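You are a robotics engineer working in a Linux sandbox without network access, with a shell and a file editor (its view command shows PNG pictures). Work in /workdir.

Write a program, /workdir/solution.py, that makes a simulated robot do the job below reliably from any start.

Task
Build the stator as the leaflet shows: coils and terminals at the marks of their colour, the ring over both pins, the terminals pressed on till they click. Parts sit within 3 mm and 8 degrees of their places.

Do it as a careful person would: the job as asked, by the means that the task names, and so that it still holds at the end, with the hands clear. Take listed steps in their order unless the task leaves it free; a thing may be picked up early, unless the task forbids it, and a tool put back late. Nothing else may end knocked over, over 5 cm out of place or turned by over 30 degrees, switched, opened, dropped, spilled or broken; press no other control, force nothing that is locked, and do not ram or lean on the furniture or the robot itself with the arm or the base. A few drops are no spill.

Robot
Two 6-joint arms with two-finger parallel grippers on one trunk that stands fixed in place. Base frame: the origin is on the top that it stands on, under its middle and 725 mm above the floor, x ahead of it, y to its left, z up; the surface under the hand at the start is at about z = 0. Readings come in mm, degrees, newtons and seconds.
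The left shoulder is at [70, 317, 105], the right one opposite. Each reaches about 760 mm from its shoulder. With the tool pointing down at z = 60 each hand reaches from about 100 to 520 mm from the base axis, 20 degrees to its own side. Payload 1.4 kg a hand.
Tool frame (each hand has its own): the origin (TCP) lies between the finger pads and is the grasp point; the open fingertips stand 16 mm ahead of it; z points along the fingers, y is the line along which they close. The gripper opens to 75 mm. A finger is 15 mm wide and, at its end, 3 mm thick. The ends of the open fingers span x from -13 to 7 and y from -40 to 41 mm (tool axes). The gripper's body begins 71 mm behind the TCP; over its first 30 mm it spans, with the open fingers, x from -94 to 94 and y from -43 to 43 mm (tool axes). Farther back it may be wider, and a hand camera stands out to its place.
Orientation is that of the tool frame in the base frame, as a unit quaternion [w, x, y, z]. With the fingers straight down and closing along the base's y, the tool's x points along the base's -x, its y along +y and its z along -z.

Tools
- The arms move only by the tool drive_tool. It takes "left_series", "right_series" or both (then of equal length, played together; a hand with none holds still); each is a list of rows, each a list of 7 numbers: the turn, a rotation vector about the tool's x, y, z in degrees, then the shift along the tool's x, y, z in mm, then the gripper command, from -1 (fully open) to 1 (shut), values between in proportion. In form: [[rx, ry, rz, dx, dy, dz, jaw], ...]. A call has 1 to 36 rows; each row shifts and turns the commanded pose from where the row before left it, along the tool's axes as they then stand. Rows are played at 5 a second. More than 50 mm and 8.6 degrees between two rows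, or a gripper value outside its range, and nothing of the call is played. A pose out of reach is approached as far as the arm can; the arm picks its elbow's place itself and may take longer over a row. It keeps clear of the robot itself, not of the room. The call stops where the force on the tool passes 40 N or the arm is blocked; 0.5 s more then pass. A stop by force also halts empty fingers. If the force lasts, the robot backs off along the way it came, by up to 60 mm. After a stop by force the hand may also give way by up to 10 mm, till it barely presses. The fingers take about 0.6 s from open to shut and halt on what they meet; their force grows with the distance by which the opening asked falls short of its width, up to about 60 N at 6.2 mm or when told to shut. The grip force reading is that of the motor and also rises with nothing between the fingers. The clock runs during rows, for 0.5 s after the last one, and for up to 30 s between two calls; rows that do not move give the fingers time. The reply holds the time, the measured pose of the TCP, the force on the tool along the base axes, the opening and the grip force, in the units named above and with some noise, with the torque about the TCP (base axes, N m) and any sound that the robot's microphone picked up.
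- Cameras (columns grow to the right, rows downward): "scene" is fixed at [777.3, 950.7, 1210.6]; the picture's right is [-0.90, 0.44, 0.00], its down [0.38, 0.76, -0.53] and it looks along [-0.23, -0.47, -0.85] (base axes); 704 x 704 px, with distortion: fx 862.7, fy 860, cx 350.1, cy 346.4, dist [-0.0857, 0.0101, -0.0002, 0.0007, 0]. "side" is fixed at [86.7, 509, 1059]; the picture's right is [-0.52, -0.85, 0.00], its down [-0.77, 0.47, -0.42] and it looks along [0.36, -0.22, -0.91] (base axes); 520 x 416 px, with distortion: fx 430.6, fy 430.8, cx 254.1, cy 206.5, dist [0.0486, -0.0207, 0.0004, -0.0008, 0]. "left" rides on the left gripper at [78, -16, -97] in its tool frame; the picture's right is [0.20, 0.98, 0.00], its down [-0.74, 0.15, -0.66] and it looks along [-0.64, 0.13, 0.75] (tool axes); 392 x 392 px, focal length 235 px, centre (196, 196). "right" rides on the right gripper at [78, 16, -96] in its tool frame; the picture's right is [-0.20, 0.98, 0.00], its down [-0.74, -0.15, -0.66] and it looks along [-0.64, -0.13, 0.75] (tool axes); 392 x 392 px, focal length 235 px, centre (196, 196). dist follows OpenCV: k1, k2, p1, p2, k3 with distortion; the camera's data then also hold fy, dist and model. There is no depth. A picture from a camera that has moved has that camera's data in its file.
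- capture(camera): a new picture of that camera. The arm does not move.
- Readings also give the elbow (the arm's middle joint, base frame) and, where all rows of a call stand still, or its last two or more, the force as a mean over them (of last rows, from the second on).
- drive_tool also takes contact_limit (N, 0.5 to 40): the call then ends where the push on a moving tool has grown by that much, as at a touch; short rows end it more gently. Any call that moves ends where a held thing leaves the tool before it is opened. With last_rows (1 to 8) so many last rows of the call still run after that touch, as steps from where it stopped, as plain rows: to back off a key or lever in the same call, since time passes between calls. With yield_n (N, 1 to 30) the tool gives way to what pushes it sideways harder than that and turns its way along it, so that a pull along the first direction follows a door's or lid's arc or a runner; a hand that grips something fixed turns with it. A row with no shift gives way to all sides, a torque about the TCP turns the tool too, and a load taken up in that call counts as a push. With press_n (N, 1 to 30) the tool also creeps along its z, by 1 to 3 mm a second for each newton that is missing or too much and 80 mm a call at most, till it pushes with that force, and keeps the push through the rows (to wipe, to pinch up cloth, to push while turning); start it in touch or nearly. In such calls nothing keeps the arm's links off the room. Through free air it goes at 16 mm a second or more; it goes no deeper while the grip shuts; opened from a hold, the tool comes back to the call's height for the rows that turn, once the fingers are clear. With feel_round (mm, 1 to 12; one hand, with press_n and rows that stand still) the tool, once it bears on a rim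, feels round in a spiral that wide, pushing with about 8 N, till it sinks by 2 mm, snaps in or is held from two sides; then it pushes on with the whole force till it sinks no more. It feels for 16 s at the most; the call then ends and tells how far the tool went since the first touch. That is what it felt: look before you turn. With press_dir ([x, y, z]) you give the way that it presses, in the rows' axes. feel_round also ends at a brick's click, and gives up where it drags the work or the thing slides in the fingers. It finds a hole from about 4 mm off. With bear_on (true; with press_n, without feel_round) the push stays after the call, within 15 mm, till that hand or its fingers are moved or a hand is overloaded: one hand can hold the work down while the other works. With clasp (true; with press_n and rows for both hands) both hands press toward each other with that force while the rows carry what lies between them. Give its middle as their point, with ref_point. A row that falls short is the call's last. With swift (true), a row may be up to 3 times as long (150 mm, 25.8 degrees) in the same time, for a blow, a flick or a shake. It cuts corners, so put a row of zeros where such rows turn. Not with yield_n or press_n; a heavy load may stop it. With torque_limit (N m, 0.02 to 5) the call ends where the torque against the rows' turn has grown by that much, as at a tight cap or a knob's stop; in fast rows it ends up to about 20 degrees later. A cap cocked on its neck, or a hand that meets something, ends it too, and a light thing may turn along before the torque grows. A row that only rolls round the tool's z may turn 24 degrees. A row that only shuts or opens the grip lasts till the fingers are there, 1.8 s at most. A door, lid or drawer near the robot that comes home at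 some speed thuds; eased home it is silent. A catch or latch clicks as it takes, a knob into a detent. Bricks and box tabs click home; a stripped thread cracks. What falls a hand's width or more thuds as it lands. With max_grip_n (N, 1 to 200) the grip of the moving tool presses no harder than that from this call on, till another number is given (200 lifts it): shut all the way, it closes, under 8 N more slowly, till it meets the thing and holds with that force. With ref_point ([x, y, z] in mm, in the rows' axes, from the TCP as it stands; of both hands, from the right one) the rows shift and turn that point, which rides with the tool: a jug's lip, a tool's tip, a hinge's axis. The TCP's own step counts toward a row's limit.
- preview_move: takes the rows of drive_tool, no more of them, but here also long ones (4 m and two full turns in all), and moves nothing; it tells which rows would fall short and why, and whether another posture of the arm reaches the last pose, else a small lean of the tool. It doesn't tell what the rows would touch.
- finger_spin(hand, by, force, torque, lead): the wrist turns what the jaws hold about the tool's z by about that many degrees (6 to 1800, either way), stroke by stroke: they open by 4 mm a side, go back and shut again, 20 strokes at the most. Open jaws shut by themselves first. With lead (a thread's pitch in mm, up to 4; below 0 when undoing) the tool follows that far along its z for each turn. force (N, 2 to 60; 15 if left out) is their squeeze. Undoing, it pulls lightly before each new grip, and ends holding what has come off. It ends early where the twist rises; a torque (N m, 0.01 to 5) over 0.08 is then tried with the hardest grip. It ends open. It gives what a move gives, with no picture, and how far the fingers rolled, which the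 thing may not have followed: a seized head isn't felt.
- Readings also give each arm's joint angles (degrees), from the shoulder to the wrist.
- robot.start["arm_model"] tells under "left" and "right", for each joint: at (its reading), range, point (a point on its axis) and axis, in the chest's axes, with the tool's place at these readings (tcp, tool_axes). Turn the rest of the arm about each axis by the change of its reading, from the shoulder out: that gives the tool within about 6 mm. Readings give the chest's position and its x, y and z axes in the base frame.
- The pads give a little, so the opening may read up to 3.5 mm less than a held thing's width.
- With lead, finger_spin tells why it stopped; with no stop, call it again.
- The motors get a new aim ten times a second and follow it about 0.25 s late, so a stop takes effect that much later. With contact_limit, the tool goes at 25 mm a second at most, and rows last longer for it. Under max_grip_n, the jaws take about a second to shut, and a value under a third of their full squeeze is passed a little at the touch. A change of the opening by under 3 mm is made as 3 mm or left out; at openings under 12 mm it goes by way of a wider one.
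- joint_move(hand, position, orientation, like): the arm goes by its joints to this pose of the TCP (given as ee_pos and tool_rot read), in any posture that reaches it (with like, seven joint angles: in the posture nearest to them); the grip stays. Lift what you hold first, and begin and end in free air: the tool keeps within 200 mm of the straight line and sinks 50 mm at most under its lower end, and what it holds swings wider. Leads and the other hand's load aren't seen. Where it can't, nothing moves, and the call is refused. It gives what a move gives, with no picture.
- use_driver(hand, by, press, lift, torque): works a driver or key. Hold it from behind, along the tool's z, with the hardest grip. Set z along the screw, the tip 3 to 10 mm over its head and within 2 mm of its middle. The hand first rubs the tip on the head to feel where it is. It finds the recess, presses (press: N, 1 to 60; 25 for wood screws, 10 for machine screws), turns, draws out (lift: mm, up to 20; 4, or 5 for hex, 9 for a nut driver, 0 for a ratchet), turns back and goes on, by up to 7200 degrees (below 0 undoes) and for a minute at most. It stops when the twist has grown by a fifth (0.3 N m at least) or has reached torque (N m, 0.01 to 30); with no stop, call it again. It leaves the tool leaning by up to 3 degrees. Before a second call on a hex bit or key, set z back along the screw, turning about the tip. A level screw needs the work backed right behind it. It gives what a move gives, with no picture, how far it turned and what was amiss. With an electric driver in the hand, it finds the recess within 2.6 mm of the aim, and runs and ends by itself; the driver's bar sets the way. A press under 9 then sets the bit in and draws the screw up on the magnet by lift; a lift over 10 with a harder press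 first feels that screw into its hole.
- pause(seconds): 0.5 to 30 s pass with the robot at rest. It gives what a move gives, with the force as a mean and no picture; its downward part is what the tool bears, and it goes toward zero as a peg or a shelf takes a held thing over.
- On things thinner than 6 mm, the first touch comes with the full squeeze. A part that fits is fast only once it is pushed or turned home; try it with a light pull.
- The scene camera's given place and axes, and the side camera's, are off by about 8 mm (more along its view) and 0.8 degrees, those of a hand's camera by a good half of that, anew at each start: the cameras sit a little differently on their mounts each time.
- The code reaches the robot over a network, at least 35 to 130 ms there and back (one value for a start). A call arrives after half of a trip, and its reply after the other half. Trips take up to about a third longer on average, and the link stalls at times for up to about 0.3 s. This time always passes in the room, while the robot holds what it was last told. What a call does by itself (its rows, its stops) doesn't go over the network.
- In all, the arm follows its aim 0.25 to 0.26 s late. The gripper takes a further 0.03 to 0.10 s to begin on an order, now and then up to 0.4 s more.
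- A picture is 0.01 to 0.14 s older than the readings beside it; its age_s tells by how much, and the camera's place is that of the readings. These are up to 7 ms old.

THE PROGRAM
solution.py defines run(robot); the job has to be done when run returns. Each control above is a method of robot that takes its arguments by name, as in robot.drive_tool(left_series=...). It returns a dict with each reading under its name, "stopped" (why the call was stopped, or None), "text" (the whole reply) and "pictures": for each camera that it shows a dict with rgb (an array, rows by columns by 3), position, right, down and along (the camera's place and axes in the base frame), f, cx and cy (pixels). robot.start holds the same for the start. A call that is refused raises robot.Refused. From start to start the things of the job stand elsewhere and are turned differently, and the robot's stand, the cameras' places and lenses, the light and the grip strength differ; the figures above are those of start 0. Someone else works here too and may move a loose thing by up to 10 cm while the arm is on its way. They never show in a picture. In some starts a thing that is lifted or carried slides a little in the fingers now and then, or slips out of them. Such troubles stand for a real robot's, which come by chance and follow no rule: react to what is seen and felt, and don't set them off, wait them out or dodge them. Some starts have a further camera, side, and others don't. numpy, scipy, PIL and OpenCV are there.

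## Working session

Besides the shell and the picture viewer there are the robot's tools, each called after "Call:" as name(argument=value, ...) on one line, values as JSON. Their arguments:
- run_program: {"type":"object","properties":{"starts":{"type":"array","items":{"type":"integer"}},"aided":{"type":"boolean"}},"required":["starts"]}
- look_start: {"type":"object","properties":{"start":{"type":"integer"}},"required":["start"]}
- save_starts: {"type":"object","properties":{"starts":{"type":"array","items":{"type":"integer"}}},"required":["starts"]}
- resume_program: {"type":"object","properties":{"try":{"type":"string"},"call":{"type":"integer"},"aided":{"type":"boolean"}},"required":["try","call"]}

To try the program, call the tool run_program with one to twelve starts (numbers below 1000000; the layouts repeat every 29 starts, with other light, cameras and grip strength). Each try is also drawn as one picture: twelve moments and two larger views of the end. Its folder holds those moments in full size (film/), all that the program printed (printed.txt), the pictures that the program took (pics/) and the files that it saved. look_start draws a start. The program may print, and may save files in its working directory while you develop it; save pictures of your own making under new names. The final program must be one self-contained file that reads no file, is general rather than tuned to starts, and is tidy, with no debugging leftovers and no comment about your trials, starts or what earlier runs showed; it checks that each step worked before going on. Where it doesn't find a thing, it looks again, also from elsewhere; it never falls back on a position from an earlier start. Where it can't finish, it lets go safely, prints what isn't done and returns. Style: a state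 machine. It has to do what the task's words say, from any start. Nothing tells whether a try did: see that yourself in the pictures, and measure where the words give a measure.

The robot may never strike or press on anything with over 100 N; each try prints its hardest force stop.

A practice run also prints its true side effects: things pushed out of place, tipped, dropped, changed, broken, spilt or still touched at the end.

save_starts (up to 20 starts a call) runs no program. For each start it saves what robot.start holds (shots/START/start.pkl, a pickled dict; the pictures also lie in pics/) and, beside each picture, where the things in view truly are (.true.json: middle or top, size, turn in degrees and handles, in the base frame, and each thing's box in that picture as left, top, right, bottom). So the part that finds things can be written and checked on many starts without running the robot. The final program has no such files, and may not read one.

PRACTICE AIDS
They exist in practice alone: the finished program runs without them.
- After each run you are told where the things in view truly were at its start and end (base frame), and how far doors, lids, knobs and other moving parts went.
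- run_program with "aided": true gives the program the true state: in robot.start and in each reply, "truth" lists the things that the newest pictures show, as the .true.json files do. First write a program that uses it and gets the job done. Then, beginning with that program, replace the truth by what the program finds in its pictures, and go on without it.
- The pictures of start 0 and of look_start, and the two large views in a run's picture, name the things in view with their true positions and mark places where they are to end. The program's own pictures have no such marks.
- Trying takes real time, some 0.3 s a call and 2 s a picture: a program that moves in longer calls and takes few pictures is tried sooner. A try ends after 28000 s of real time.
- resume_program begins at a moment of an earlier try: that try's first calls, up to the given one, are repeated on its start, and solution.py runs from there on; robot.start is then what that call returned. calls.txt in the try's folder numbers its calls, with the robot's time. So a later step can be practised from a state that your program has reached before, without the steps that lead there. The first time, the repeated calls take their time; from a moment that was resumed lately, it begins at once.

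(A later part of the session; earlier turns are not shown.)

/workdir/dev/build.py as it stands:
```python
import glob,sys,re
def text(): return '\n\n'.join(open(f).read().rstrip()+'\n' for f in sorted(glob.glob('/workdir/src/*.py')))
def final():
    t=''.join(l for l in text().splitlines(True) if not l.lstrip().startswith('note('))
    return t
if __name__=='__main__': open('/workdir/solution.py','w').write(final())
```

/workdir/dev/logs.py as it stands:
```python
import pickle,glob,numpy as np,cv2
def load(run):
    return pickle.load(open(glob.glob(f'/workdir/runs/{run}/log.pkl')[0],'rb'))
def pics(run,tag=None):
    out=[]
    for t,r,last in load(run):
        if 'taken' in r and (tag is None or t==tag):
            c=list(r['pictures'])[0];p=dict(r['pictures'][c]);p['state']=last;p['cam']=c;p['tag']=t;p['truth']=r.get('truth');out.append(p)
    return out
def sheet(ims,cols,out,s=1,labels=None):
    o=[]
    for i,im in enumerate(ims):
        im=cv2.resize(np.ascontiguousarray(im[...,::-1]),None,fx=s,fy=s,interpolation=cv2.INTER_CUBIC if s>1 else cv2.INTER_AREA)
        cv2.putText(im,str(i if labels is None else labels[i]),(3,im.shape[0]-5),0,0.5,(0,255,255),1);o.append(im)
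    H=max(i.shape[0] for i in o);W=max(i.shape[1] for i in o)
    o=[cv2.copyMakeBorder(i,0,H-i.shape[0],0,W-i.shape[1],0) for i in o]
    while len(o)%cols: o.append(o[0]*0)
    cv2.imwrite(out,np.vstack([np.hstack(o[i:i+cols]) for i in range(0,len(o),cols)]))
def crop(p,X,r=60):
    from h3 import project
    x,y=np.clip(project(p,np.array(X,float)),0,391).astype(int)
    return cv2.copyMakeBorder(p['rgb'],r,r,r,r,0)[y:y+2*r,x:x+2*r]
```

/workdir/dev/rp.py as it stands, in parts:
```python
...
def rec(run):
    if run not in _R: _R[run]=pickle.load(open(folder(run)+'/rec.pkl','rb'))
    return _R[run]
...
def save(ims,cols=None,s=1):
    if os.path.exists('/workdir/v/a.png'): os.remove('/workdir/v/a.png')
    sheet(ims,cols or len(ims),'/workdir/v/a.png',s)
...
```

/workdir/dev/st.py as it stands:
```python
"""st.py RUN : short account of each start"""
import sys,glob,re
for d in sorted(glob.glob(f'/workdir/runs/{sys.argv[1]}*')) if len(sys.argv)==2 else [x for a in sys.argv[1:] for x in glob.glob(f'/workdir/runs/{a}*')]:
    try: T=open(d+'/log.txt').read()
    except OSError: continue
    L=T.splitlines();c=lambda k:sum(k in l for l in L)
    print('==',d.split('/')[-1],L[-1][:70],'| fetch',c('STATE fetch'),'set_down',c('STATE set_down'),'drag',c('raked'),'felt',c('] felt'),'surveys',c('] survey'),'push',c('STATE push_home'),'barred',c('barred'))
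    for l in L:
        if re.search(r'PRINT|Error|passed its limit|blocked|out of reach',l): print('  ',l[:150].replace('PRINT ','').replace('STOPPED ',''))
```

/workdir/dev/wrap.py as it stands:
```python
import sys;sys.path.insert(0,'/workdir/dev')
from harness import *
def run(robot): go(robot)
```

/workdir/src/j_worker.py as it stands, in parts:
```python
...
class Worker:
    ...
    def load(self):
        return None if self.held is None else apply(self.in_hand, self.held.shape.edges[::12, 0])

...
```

```bash
cd /workdir; cat dev/rec.py; cat dev/S.py; python3 dev/build.py && python3 dev/lint.py; cp dev/wrap.py solution.py; grep -h "calibrated" runs/039*/log.txt runs/041*/log.txt | cut -c1-260
```

```text
import pickle,time,traceback,sys
class Rec:
    """records every call"""
    def __init__(s,robot): s._r=robot;s.start=robot.start;s.Refused=robot.Refused;s.log=[('start',{},robot.start)]
    def __getattr__(s,n):
        f=getattr(s._r,n)
        def g(**kw):
            r=f(**kw);s.log.append((n,kw,r if n!='preview_move' else {'text':r['text']}));return r
        return g
    def save(s): pickle.dump(s.log,open('rec.pkl','wb'))
def extra(r): return [l for l in r['text'].split('\n') if not l.startswith(('time_s','left_','right_','chest')) and 'joints allow' not in l]
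import glob as _g
for _f in sorted(_g.glob('/workdir/src/*.py')): exec(compile(open(_f).read(),_f,'exec'))
np.set_printoptions(suppress=True,precision=2,linewidth=200)
def note(*a): pass
no docstring: ['__init__', '__init__', '__init__', '__init__', '__init__', '__init__']
[44 61s p14] calibrated 12 [4.3 0.5] [-0.    0.24 -0.31 -0.08 -1.19  1.44 -0.    0.09  0.13  0.48  0.72 -0.   -8.39 -3.5  -1.12  0.12 -0.13 -0.02  0.1  -0.96] [-7.9 -3.4  0.6  0.1 -0.2  0. ] [ 268.3 -253.8    0. ]
[44 57s p14] calibrated 11 [4.3 0.5] [ 0.    0.02 -0.64 -2.29  1.48 -2.37  0.    0.04  0.06  0.42  0.91  0.   -1.22 -0.34 -0.44 -0.57 -0.05  0.08 -0.13 -0.56] [ 0.6 -1.   0.5 -0.5  0.  -0.3] [ 379.2 -263.7    0. ]
[44 56s p14] calibrated 12 [4.  0.7] [-0.01 -0.27 -0.46 -2.76 -3.43 -0.47  0.    0.08  0.03  0.38  0.84  0.    0.38 -4.66  6.17  0.36  0.06  0.08  0.42 -0.51] [ 1.4 -4.3  6.5  0.2 -0.   0.3] [ 382.3 -206.5    0. ]
[44 57s p14] calibrated 12 [4.1 0.5] [-0.    0.11  0.62  2.46 -2.95  0.01 -0.    0.05  0.07  0.29  0.83  0.    4.84 -7.39 -3.21  0.18  0.27  0.07  0.15 -0.93] [ 5.5 -7.4 -3.2  0.1  0.1  0.1] [351.4 190.8   0. ]
[44 58s p14] calibrated 12 [4.2 0.5] [ 0.   -0.1  -0.36 -2.06 -0.21  3.34 -0.    0.08  0.06  0.28  0.74  0.    2.5  -4.15  4.97 -0.08 -0.22 -0.05 -0.02 -0.66] [ 3.7 -4.1  5.8 -0.1 -0.  -0.2] [ 378.4 -270.9    0. ]
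[44 51s p14] calibrated 11 [3.8 0.5] [ 0.    0.35  0.06 -2.   -0.81  1.52  0.    0.07  0.04  0.3   0.66  0.   -5.89  5.27  0.93  0.07 -0.24 -0.13 -0.1  -1.27] [-4.4  5.5  2.6  0.2 -0.2 -0.2] [ 375.3 -271.6    0. ]
[44 61s p14] calibrated 12 [0.4 4.1] [ 0.   -0.45  0.   -3.95  0.35 -1.09  0.    0.09  0.05  0.21  0.71  0.    1.54 -3.12  6.77  0.34  0.28  0.08 -0.13 -0.78] [ 2.1 -3.6  7.8  0.4  0.   0. ] [354.2 299.9   0. ]
[38 48s p12] calibrated 10 [4.2 0.6] [-0.   -0.15  0.39  0.47 -2.96 -2.3   0.    0.12  0.09  0.7   0.73  0.   -1.71  2.35  2.93  0.06  0.03  0.05  0.28 -0.81] [ 0.2  2.7  6.1  0.3 -0.2  0. ] [ 215.1 -304.1    0. ]
[44 63s p14] calibrated 12 [4.6 0.6] [ 0.   -0.3  -0.07  0.78 -0.22  0.05  0.    0.04  0.07  0.52  0.89  0.    7.73 -0.32 -6.49 -0.14  0.07 -0.01 -0.03 -0.41] [ 9.1  0.1 -6.6  0.   0.   0.3] [363.6 198.    0. ]
[44 55s p14] calibrated 12 [4.9 0.7] [ 0.   -0.44  0.65  3.05  0.46  1.63 -0.    0.07  0.04  0.62  1.17  0.    0.89  2.93 -6.1  -0.23  0.57 -0.1  -0.39 -0.54] [ 2.1  3.  -5.7 -0.2  0.6  0. ] [ 351.6 -198.3    0. ]
```

Call:
run_program(starts=[179,180,23,176])

```text
start 179: the program ran to its end; ended at 1525 s after 1197 calls; force stops 0; side effects: none; picture: runs/044_start179/film.png
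truly, at the start (base frame, mm): red coil middle [174.0, -64.0, 31.0], turned -45.0 degrees; red coil middle [555.0, -298.0, 26.0], turned 37.0 degrees; yellow coil middle [224.0, -113.0, 31.0], turned -45.0 degrees; yellow coil middle [404.0, -396.0, 31.0], turned -46.0 degrees; blue coil middle [139.0, -99.0, 31.0], turned -45.0 degrees; blue coil middle [612.0, -349.0, 26.0], turned 116.0 degrees; red coil middle [453.0, -446.0, 31.0], turned -46.0 degrees; red coil middle [112.0, -193.0, 26.0], turned 123.0 degrees; yellow coil middle [489.0, -411.0, 31.0], turned -46.0 degrees; yellow coil middle [378.0, -31.0, 26.0], turned -13.0 degrees; blue coil middle [440.0, -361.0, 31.0], turned -46.0 degrees; blue coil middle [259.0, -77.0, 31.0], turned -45.0 degrees; connection ring middle [93.0, 113.0, 13.0], turned 38.0 degrees; red terminal middle [521.0, -579.0, 8.0], turned -28.0 degrees; yellow terminal middle [616.0, -532.0, 8.0], turned 177.0 degrees; blue terminal middle [800.0, -377.0, 8.0], turned 87.0 degrees
truly, at the end (base frame, mm): red coil middle [405.0, -235.0, 46.0], turned -46.0 degrees; red coil middle [317.0, -184.0, 46.0], turned 165.0 degrees; yellow coil middle [405.0, -160.0, 46.0], turned 44.0 degrees; yellow coil middle [331.0, -235.0, 46.0], turned -136.0 degrees; blue coil middle [354.0, -248.0, 46.0], turned -105.0 degrees; blue coil middle [354.0, -147.0, 46.0], turned 105.0 degrees; red coil middle [419.0, -211.0, 46.0], turned -15.0 degrees; red coil middle [330.0, -161.0, 46.0], turned 134.0 degrees; yellow coil middle [419.0, -185.0, 46.0], turned 16.0 degrees; yellow coil middle [317.0, -211.0, 46.0], turned -165.0 degrees; blue coil middle [382.0, -249.0, 46.0], turned -76.0 degrees; blue coil middle [381.0, -148.0, 46.0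], turned 75.0 degrees; connection ring middle [363.0, -193.0, 84.0], turned -45.0 degrees; red terminal middle [317.0, -202.0, 99.0], turned 166.0 degrees; yellow terminal middle [332.0, -234.0, 99.0], turned 128.0 degrees; blue terminal middle [363.0, -248.0, 99.0], turned 91.0 degrees

start 180: the program ran to its end; ended at 1543 s after 1071 calls; force stops 0; side effects: none; picture: runs/044_start180/film.png
truly, at the start (base frame, mm): red coil middle [193.0, 101.0, 31.0], turned 45.0 degrees; red coil middle [454.0, 433.0, 31.0], turned 45.0 degrees; yellow coil middle [242.0, 150.0, 31.0], turned 45.0 degrees; yellow coil middle [517.0, 186.0, 26.0], turned 25.0 degrees; blue coil middle [228.0, 65.0, 31.0], turned 45.0 degrees; blue coil middle [504.0, 483.0, 31.0], turned 45.0 degrees; red coil middle [640.0, 356.0, 26.0], turned -90.0 degrees; red coil middle [342.0, 50.0, 26.0], turned -105.0 degrees; yellow coil middle [539.0, 447.0, 31.0], turned 45.0 degrees; yellow coil middle [126.0, 207.0, 26.0], turned 117.0 degrees; blue coil middle [490.0, 398.0, 31.0], turned 45.0 degrees; blue coil middle [187.0, 276.0, 26.0], turned 25.0 degrees; connection ring middle [174.0, -118.0, 13.0], turned 108.0 degrees; red terminal middle [684.0, 394.0, 8.0], turned 180.0 degrees; yellow terminal middle [628.0, 471.0, 8.0], turned -174.0 degrees; blue terminal middle [420.0, 532.0, 8.0], turned 176.0 degrees
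truly, at the end (base frame, mm): red coil middle [353.0, 348.0, 46.0], turned 75.0 degrees; red coil middle [377.0, 334.0, 46.0], turned 46.0 degrees; yellow coil middle [302.0, 334.0, 46.0], turned 135.0 degrees; yellow coil middle [376.0, 260.0, 46.0], turned -43.0 degrees; blue coil middle [390.0, 283.0, 46.0], turned -15.0 degrees; blue coil middle [288.0, 310.0, 46.0], turned 165.0 degrees; red coil middle [302.0, 260.0, 46.0], turned -135.0 degrees; red coil middle [325.0, 246.0, 46.0], turned -105.0 degrees; yellow coil middle [353.0, 246.0, 46.0], turned -75.0 degrees; yellow coil middle [326.0, 347.0, 46.0], turned 104.0 degrees; blue coil middle [391.0, 311.0, 46.0], turned 15.0 degrees; blue coil middle [289.0, 283.0, 46.0], turned -165.0 degrees; connection ring middle [335.0, 292.0, 84.0], turned 45.0 degrees; red terminal middle [344.0, 246.0, 99.0], turned 96.0 degrees; yellow terminal middle [376.0, 261.0, 99.0], turned -102.0 degrees; blue terminal middle [391.0, 292.0, 99.0], turned 16.0 degrees

start 23: the program ran to its end; ended at 1289 s after 1011 calls; force stops 0; side effects: none; picture: runs/044_start23/film.png
truly, at the start (base frame, mm): red coil middle [166.0, -138.0, 31.0], turned -43.0 degrees; red coil middle [534.0, -216.0, 26.0], turned -56.0 degrees; yellow coil middle [217.0, -186.0, 31.0], turned -43.0 degrees; yellow coil middle [253.0, -400.0, 26.0], turned -58.0 degrees; blue coil middle [132.0, -174.0, 31.0], turned -43.0 degrees; blue coil middle [553.0, -433.0, 31.0], turned -45.0 degrees; red coil middle [344.0, -456.0, 26.0], turned -146.0 degrees; red coil middle [183.0, -222.0, 31.0], turned -43.0 degrees; yellow coil middle [518.0, -468.0, 31.0], turned -45.0 degrees; yellow coil middle [280.0,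 19.0, 26.0], turned -145.0 degrees; blue coil middle [468.0, -419.0, 31.0], turned -45.0 degrees; blue coil middle [276.0, -89.0, 26.0], turned 54.0 degrees; connection ring middle [158.0, 65.0, 13.0], turned -138.0 degrees; red terminal middle [537.0, -571.0, 8.0], turned -67.0 degrees; yellow terminal middle [614.0, -408.0, 8.0], turned 139.0 degrees; blue terminal middle [703.0, -452.0, 8.0], turned -35.0 degrees
truly, at the end (base frame, mm): red coil middle [317.0, -255.0, 46.0], turned 166.0 degrees; red coil middle [419.0, -282.0, 46.0], turned -15.0 degrees; yellow coil middle [330.0, -306.0, 46.0], turned -135.0 degrees; yellow coil middle [317.0, -282.0, 46.0], turned -164.0 degrees; blue coil middle [382.0, -320.0, 46.0], turned -75.0 degrees; blue coil middle [354.0, -218.0, 46.0], turned 105.0 degrees; red coil middle [331.0, -232.0, 46.0], turned 135.0 degrees; red coil middle [405.0, -306.0, 46.0], turned -45.0 degrees; yellow coil middle [419.0, -255.0, 46.0], turned 15.0 degrees; yellow coil middle [405.0, -231.0, 46.0], turned 45.0 degrees; blue coil middle [381.0, -218.0, 46.0], turned 75.0 degrees; blue coil middle [354.0, -319.0, 46.0], turned -105.0 degrees; connection ring middle [363.0, -264.0, 84.0], turned -45.0 degrees; red terminal middle [317.0, -273.0, 99.0], turned 113.0 degrees; yellow terminal middle [332.0, -305.0, 99.0], turned 105.0 degrees; blue terminal middle [364.0, -319.0, 99.0], turned -131.0 degrees

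start 176: the program ran to its end; ended at 1454 s after 1047 calls; force stops 0; side effects: none; picture: runs/044_start176/film.png
truly, at the start (base frame, mm): red coil middle [477.0, 426.0, 31.0], turned -124.0 degrees; red coil middle [269.0, 7.0, 31.0], turned -128.0 degrees; yellow coil middle [438.0, 368.0, 31.0], turned -124.0 degrees; yellow coil middle [138.0, 213.0, 26.0], turned -52.0 degrees; blue coil middle [435.0, 454.0, 31.0], turned -124.0 degrees; blue coil middle [226.0, -48.0, 31.0], turned -128.0 degrees; red coil middle [91.0, 3.0, 27.0], turned -54.0 degrees; red coil middle [396.0, 396.0, 31.0], turned -124.0 degrees; yellow coil middle [187.0, -17.0, 31.0], turned -128.0 degrees; yellow coil middle [623.0, 294.0, 26.0], turned 142.0 degrees; blue coil middle [230.0, 38.0, 31.0], turned -128.0 degrees; blue coil middle [518.0, 283.0, 26.0], turned 137.0 degrees; connection ring middle [703.0, 471.0, 13.0], turned 88.0 degrees; red terminal middle [105.0, 107.0, 8.0], turned -105.0 degrees; yellow terminal middle [130.0, -134.0, 8.0], turned -165.0 degrees; blue terminal middle [240.0, -178.0, 8.0], turned 98.0 degrees
truly, at the end (base frame, mm): red coil middle [381.0, 249.0, 46.0], turned 74.0 degrees; red coil middle [354.0, 147.0, 46.0], turned -105.0 degrees; yellow coil middle [382.0, 147.0, 46.0], turned -76.0 degrees; yellow coil middle [354.0, 248.0, 46.0], turned 105.0 degrees; blue coil middle [419.0, 185.0, 46.0], turned -16.0 degrees; blue coil middle [317.0, 212.0, 46.0], turned 165.0 degrees; red coil middle [404.0, 236.0, 46.0], turned 43.0 degrees; red coil middle [331.0, 161.0, 46.0], turned -134.0 degrees; yellow coil middle [405.0, 161.0, 46.0], turned -45.0 degrees; yellow coil middle [331.0, 236.0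, 46.0], turned 135.0 degrees; blue coil middle [317.0, 184.0, 46.0], turned -165.0 degrees; blue coil middle [419.0, 212.0, 46.0], turned 15.0 degrees; connection ring middle [372.0, 203.0, 84.0], turned -135.0 degrees; red terminal middle [363.0, 249.0, 99.0], turned 123.0 degrees; yellow terminal middle [332.0, 234.0, 99.0], turned -165.0 degrees; blue terminal middle [317.0, 202.0, 99.0], turned -148.0 degrees
```

```bash
cd /workdir; cp dev/final_040.py solution.py; python3 dev/st.py 044; echo; python3 dev/st.py 041
```

```text
== 044_start176 [1047 1454s p158] end real 1236 cpu 281 | fetch 28 set_down 12 drag 5 felt 2 surveys 2 push 0 barred 3
   [858 1193s p130] left hand out of reach, approached as far as the arm can: row 2 (row 2: the arm would meet the robot's body; s [-0.3  0.7 -0.
   [858 1193s p130] Trouble in set_down: the arm was stopped on its way
   [1045 1446s p158] The stator is built.
== 044_start179 [1197 1525s p178] end real 1269 cpu 314 | fetch 34 set_down 10 drag 15 felt 1 surveys 7 push 0 barred 0
   [511 673s p82] Trouble in insert_coil: the blue coil has slipped out
   [597 782s p95] Trouble in pick_up: the blue coil has slipped out
   [939 1215s p147] Trouble in make_room: something is under the fingers
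   [1141 1446s p168] Trouble in set_down: the blue terminal isn't where it was
   [1195 1518s p178] The stator is built.
== 044_start180 [1071 1543s p160] end real 1310 cpu 355 | fetch 31 set_down 11 drag 6 felt 0 surveys 2 push 0 barred 0
   [832 1188s p127] Trouble in pick_up: the red terminal isn't gripped
   [839 1196s p128] Trouble in fetch: the red terminal isn't where it was
   [1069 1534s p160] The stator is built.
== 044_start23 [1011 1289s p159] end real 1102 cpu 259 | fetch 27 set_down 10 drag 3 felt 0 surveys 7 push 0 barred 0
   [121 205s p27] right hand out of reach, approached as far as the arm can: row 1 (row 1: the arm would meet the robot's body;  [-0.3 -0.4 -1. ]
   [853 1102s p132] Trouble in set_down: the red terminal isn't where it was
   [956 1227s p148] Trouble in set_down: the blue terminal isn't where it was
   [1009 1281s p159] The stator is built.

== 041_start176 [833 1084s p146] end real 689 cpu 156 | fetch 26 set_down 9 drag 4 felt 0 surveys 2 push 0 barred 2
   [831 1078s p146] The stator is built.
== 041_start179 [1079 1367s p190] end real 862 cpu 217 | fetch 41 set_down 10 drag 18 felt 3 surveys 6 push 0 barred 0
   [289 381s p60] Trouble in fetch: the yellow coil isn't where it was
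   [766 973s p141] Trouble in make_room: there is no way to take the blue terminal
   [802 1020s p146] Trouble in make_room: the blue terminal isn't where it was
   [806 1025s p147] Trouble in fetch: the blue terminal isn't where it was
   [814 1036s p149] Trouble in make_room: the blue terminal isn't where it was
   [819 1040s p150] Trouble in make_room: the blue terminal isn't where it was
   [832 1054s p155] Trouble in make_room: the blue terminal isn't where it was
   [836 1060s p156] Trouble in fetch: the blue terminal isn't where it was
   [871 1108s p161] Trouble in make_room: there is no way to take the blue terminal
   [1025 1299s p179] Trouble in set_down: the blue terminal isn't where it was
   [1077 1361s p190] The stator is built.
```

```bash
cd /workdir; cat dev/lg; dev/lg 044_start23 820 862 | cut -c1-200; echo ......; dev/lg 044_start23 925 965 | cut -c1-200
```

```text
#!/bin/bash
# lg RUN from to [exclude]
awk -F'[][ ]' -v a=$2 -v b=$3 '$2>=a && $2<=b' /workdir/runs/$1*/log.txt | grep -v -E "${4:-settle|lower|STATE fetch|] housing}" | sed 's/stopped in row/row/; s/: the force on the tool changed by as much as was asked; the commanded pose now l[ie]*//' | cut -c1-170
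[820 1066s p127]   lifted 44.64
[823 1069s p128] take red terminal [ 316.5 -492.2    7.6] [ 1. -0.  0.] 82.30 22.39 0.58 grasp 4 None 7.34 [ -3.1  -0.    1.1  -0.8 -18.7  -1.4]
[827 1073s p129] take red terminal [ 316.6 -492.1    7.6] [ 1. -0.  0.] 79.83 17.84 0.68 grasp 4 None 5.83 [ 0.1 -0.1  0.  -0.   0.   0.8]
[827 1073s p129] STATE pick_up
[834 1082s p129] shut 13.80 58.6 [-2.1  1.2  3.6]
[838 1084s p130] hold 10.60 [-0.7 -0.4  0.  -0.   0.2 -0. ] 13.80
[838 1084s p130] in hand [ 0.8 -0.4  0.2 -0.   0.2 -0. ]
[838 1084s p130] STATE set_down
[843 1092s p131] hold 10.10 [-0.   0.1  0.   0.   0.1  0. ] 13.80
[847 1096s p131]   down False [ 0.  -0.1 -1.6 -0.  -0.1  0.2]
[848 1097s p131]   opened 23.23 [-0.6  0.3  0.4]
[850 1099s p131]   lifted 50.51
[853 1102s p132] PRINT Trouble in set_down: the red terminal isn't where it was
[853 1102s p132] STATE recover
[855 1105s p132] STATE search
[855 1105s p132] STATE survey
[861 1108s p135] survey [ 316. -492.    0.] 16 15
......
[927 1193s p144] take blue terminal [ 657.2 -432.8    7.6] [ 1.  0. -0.] -135.83 30.79 0.47 grasp 6 None 14.57 [ 50.9  22.1 -61.7 -71.   11.2  51.6]
[931 1199s p145] take blue terminal [ 659.2 -431.     7.6] [1. 0. 0.] -122.04 21.29 0.71 grasp 4 None 10.33 [ 1.5  2.4 -0.7 -3.5 -3.6 -1. ]
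[931 1199s p145] STATE pick_up
[937 1207s p145] shut 13.80 57.5 [ 0.5 -0.2  1.3]
[941 1210s p146] hold 8.98 [-0.5 -0.3 -0.  -0.  -0.  -0. ] 13.80
[941 1210s p146] in hand [-0.5 -0.3  0.7 -0.  -0.  -0. ]
[941 1210s p146] STATE set_down
[946 1218s p147] hold 6.83 [0.3 0.1 0.  0.  0.  0. ] 13.80
[950 1221s p147]   down False [ 0.5  0.9 -0.7  0.1  0.1 -0.1]
[951 1222s p147]   opened 22.51 [0.2 0.4 0.3]
[953 1224s p147]   lifted 50.94
[956 1227s p148] PRINT Trouble in set_down: the blue terminal isn't where it was
[956 1227s p148] STATE recover
[958 1229s p148] STATE search
[958 1229s p148] STATE survey
[964 1232s p151] survey [ 316. -492.    0.] 16 15
```

```bash
cd /workdir; dev/lg 044_start179 1105 1150 | cut -c1-200; echo ......; dev/lg 044_start180 810 850 | cut -c1-200; ls runs/044_start23/pics | head -5
```

```text
[1105 1402s p163]   down False [ 0.  -1.  -0.3 -0.2 -0.3  0. ]
[1106 1403s p163]   opened 17.59 [-1.4 -0.7  2.4]
[1108 1405s p163]   lifted 43.97
[1111 1408s p164] take blue terminal [ 260.3 -379.5    7.6] [ 1. -0. -0.] 130.33 27.50 0.46 grasp 4 None 7.35 [ -8.2  -4.5   2.1  -4.7 -49.7  85. ]
[1115 1417s p165] take blue terminal [ 264.7 -377.9    7.6] [ 1. -0.  0.] 40.65 44.18 0.49 grasp 4 None 5.77 [ 4.4  1.6  0.   0.2  0.2 -0.1]
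[1115 1417s p165] STATE pick_up
[1122 1426s p165] shut 13.70 50.1 [ 0.3 -0.5  3.8]
[1126 1429s p166] hold 13.04 [-0.1 -0.9 -0.1 -0.1  0.1 -0.1] 13.70
[1126 1429s p166] in hand [ 1.7 -0.9  1.1 -0.1  0.1 -0.1]
[1126 1429s p166] STATE set_down
[1131 1436s p167] hold 16.65 [ 0.8 -0.3  0.  -0.  -0.1 -0. ] 13.70
[1135 1440s p167] STOPPED row 5 (right hand) [-1.5  0.   0.2]
[1135 1440s p167]   down True [ 1.7  0.6 -3.4  0.2 -0.   0.2]
[1136 1441s p167]   opened 21.60 [ 0.1  0.7 -0.1]
[1138 1443s p167]   lifted 51.20
[1141 1446s p168] PRINT Trouble in set_down: the blue terminal isn't where it was
[1141 1446s p168] STATE recover
[1143 1449s p168] STATE search
[1143 1449s p168] STATE survey
[1150 1460s p171] survey [ 260. -380.    0.] 16 16
[1150 1460s p171] take blue terminal [ 261.3 -375.5   14. ] [-0. -0.  1.] 2.15 33.16 0.21 grasp 0 9 0.50 [ -6.2  -6.6 -49.7  -0.    0.   -1. ]
......
[811 1158s p125]   raked [-56.1 -25.2   4.5   0.6  -2.2  -0.2] [ 4.6 -1.7  0.9]
[819 1164s p126] take red terminal [654.9 384.6   7.6] [ 1. -0.  0.] -154.55 5.16 0.02 grasp 25 None 17.25 [ 47.   33.4 -59.7 -61.8 -52.6 100.4]
[823 1173s p127] take red terminal [649.1 382.2   7.6] [ 1. -0. -0.] -115.26 3.28 0.31 grasp 25 None 15.64 [-5.  -3.5 -0.  -0.   0.  10.4]
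[823 1173s p127] STATE pick_up
[829 1184s p127] shut 0.00 34.7 [-1.6 -0.6 -0.2]
[830 1186s p127]   opened 15.93 [-1.9 -0.7  0. ]
[832 1188s p127]   lifted 38.11
[832 1188s p127] PRINT Trouble in pick_up: the red terminal isn't gripped
[832 1188s p127] STATE recover
[839 1196s p128] PRINT Trouble in fetch: the red terminal isn't where it was
[839 1196s p128] STATE recover
[841 1200s p128] take red terminal [667.2 402.2   7.6] [1. 0. 0.] -139.01 20.44 0.04 grasp 24 None 16.90 [  63.4    7.3 -105.9   73.6  -32.3  -97.6]
[845 1206s p129] STATE make_room
[845 1206s p129] drag red terminal [672.2 402.    4.9] [-54.  -44.5   0. ] [683.7 416.   18.8] [  6.2  67.5  31.6  54.4   1.3 -85.9]
[849 1217s p130] drag red terminal [671.9 403.9   7.6] [-53.9 -44.7   0. ] [683.3 417.9  18.8] [  6.4  67.5  31.5  54.4   1.3 -85.9]
000_left.json
000_left.png
000_right.json
000_right.png
000_scene.json
```

```bash
cd /workdir; cat dev/rp.py | head -40; python3 - <<'E'
import pickle,numpy as np
from PIL import Image
rows=[]
for run,calls in (('044_start23',(853,861,956,964)),('044_start179',(1141,1150))):
    L=pickle.load(open(f'runs/{run}/rec.pkl','rb'))
    for c in calls:
        k=next(i for i in range(c,0,-1) if L[i][0]=='capture')
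        p=list(L[k][2]['pictures'].values())[0]['rgb']
        rows.append(np.array(Image.fromarray(np.uint8(p)).resize((588,588))))
im=np.vstack([np.hstack([rows[0],rows[2],rows[4]]),np.hstack([rows[1],rows[3],rows[5]])])
Image.fromarray(im).save('v/setdown.png')
E
```

```text
"""replay: job=at(run,call) runs the present code on the recorded replies, from the last snapshot before call"""
from viz import *
import S,pickle,glob,sys,re,os
from logs import sheet
def views(arm,L):
    """picture number -> view, for the working arm's camera"""
    out={};p=0;width=75
    for name,kw,r in L:
        if isinstance(r,dict) and arm.side+'_width' in r: width=r[arm.side+'_width']
        if name=='capture':
            p+=1
            if kw['camera']==arm.side:
                v=View(r['pictures'][arm.side]);v.joints,v.width=solve_joints(arm.base,v.pose@inverse(arm.mount)),width;out[p]=arm.placed(v)
    return out
class Stop(BaseException): pass
class Fake:
    def __init__(s,L,i,end): s.L,s.i,s.end,s.start=L,i,end,L[0][2]
    Refused=type('R',(Exception,),{})
    def __getattr__(s,n):
        if n.startswith('_'): raise AttributeError(n)
        def g(**kw):
            if s.i>=s.end or s.i+1>=len(s.L): raise Stop
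            s.i+=1;assert s.L[s.i][0]==n,(s.i,n,s.L[s.i][0]);return s.L[s.i][2]
        return g
def folder(run): return glob.glob(f'/workdir/runs/{run}*')[0]
_R={}
def rec(run):
    if run not in _R: _R[run]=pickle.load(open(folder(run)+'/rec.pkl','rb'))
    return _R[run]
def show(*a): print(*['%.2f'%x if isinstance(x,(float,np.floating)) else np.array2string(x,precision=1) if isinstance(x,np.ndarray) and x.size<7 else x for x in a])
def at(run,call,verbose=False,first=None):
    L=rec(run);snaps=sorted((int(m[1]),m[2]!='choose',m[2],f) for f in glob.glob(folder(run)+'/snap_*_*.pkl') for m in [re.search(r'snap_(\d+)_(\w+)\.pkl',f)] if int(m[1])<=(call if first is None else first))
    S.note=show if verbose else lambda *a:None
    if snaps:
        i,_,st,f=snaps[-1];job=pickle.load(open(f,'rb'));r=Fake(L,i,call)
        for o in [job]+job.arms: o.robot=r
        st=getattr(job,st)
    else: job=S.Job(Fake(L,0,call));st=None
    job.state=st or job.state
    try: job.run()
```

View /workdir/v/setdown.png

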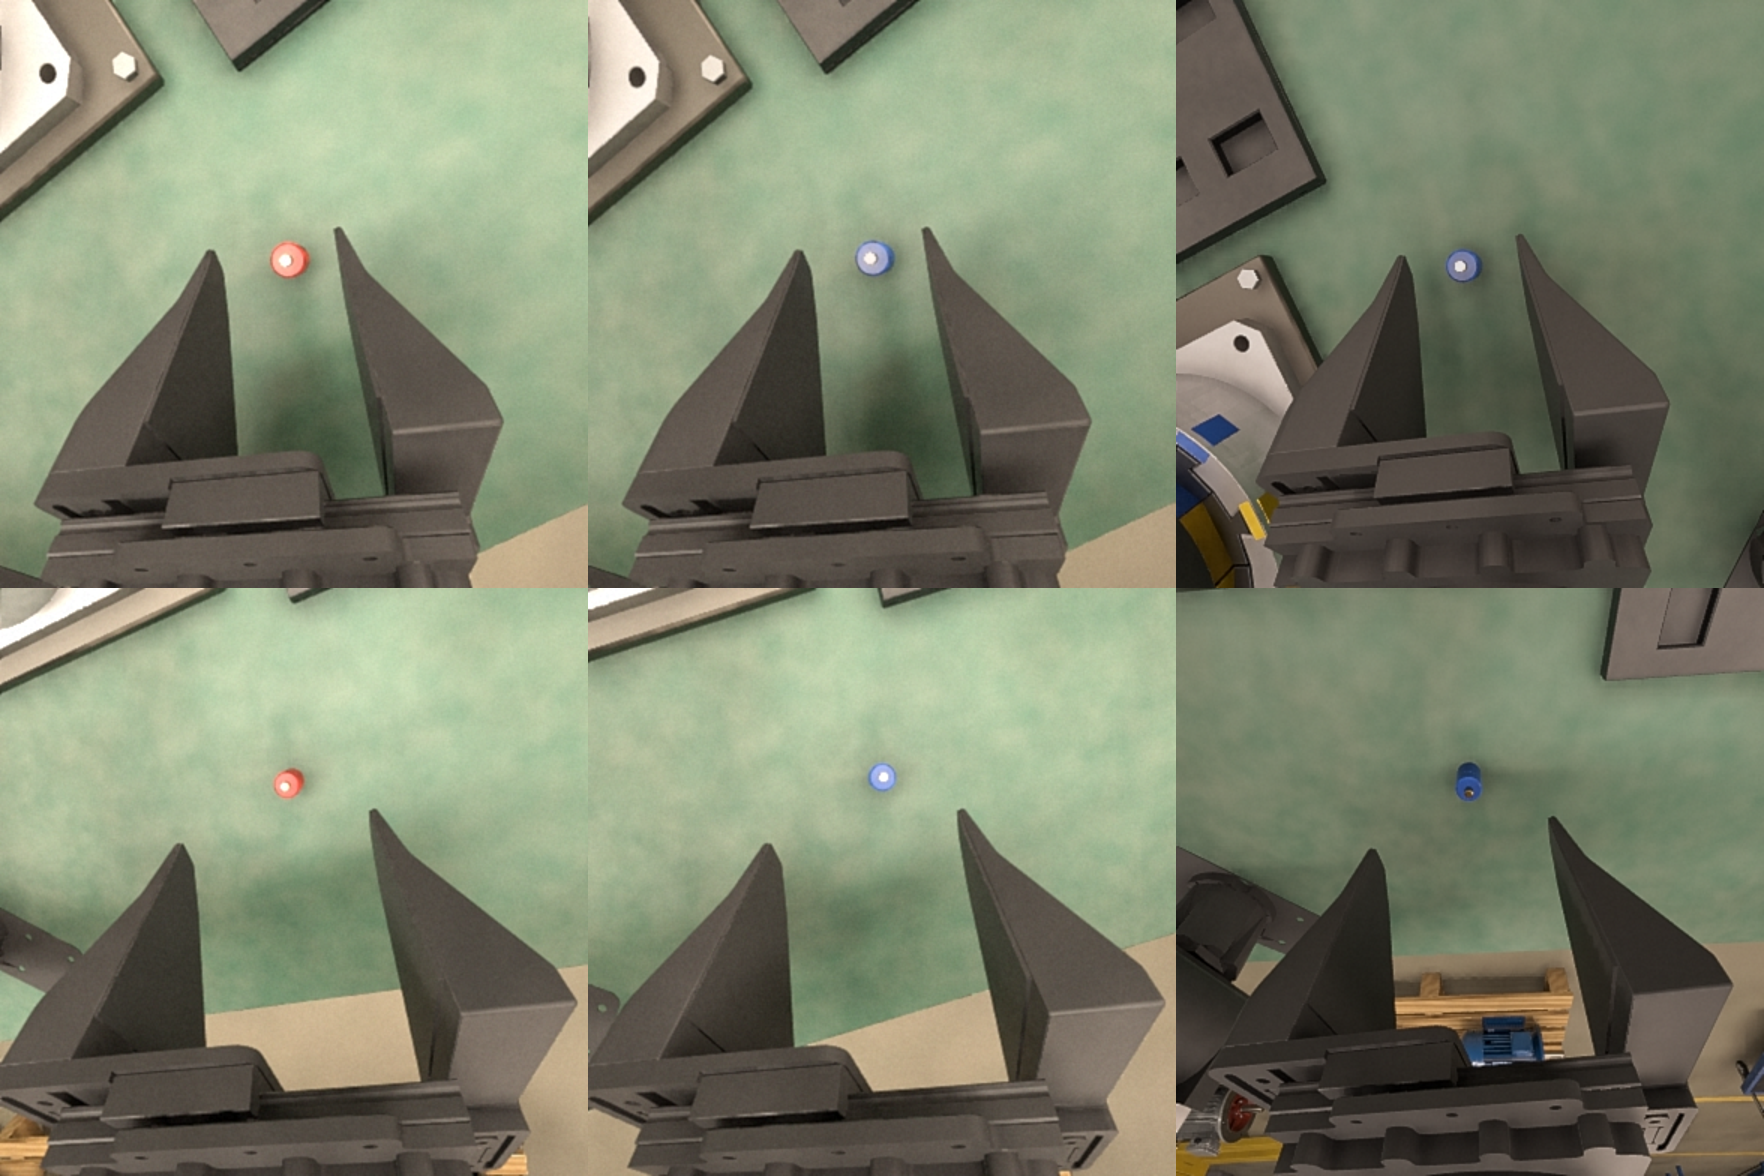

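```bash
cd /workdir; python3 dev/autowrap.py; python3 dev/build.py && python3 dev/lint.py; cp solution.py dev/final_045.py; diff dev/final_040.py solution.py; head -30 solution.py
```

```text
no docstring: ['__init__', '__init__', '__init__', '__init__', '__init__', '__init__']
685a686,687
>         """Takes a picture once the hand has stopped swinging, which the motors' readings don't show."""
>         self.reply = self.robot.pause(seconds=0.5)
"""Builds the stator: twelve coils into the housing, the ring over its pins, three terminals onto the ring.

Lengths are in mm and angles in degrees. A pose is a 4 x 4 matrix, in the base frame unless said otherwise.
"""
import copy
import heapq
import itertools
import re
from contextlib import suppress
from dataclasses import dataclass, replace
from functools import cached_property, lru_cache

import cv2
import numpy as np
from scipy.optimize import least_squares
from scipy.spatial import ConvexHull
from scipy.spatial.transform import Rotation

# ---------------------------------------------------------------------------------------------- geometry

X, Y, Z = np.eye(3)
norm = np.linalg.norm


def turn(vector):
    """The pose that turns by a rotation vector."""
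    pose = np.eye(4)
    pose[:3, :3] = cv2.Rodrigues(np.radians(np.asarray(vector, float)))[0]
    return pose
```

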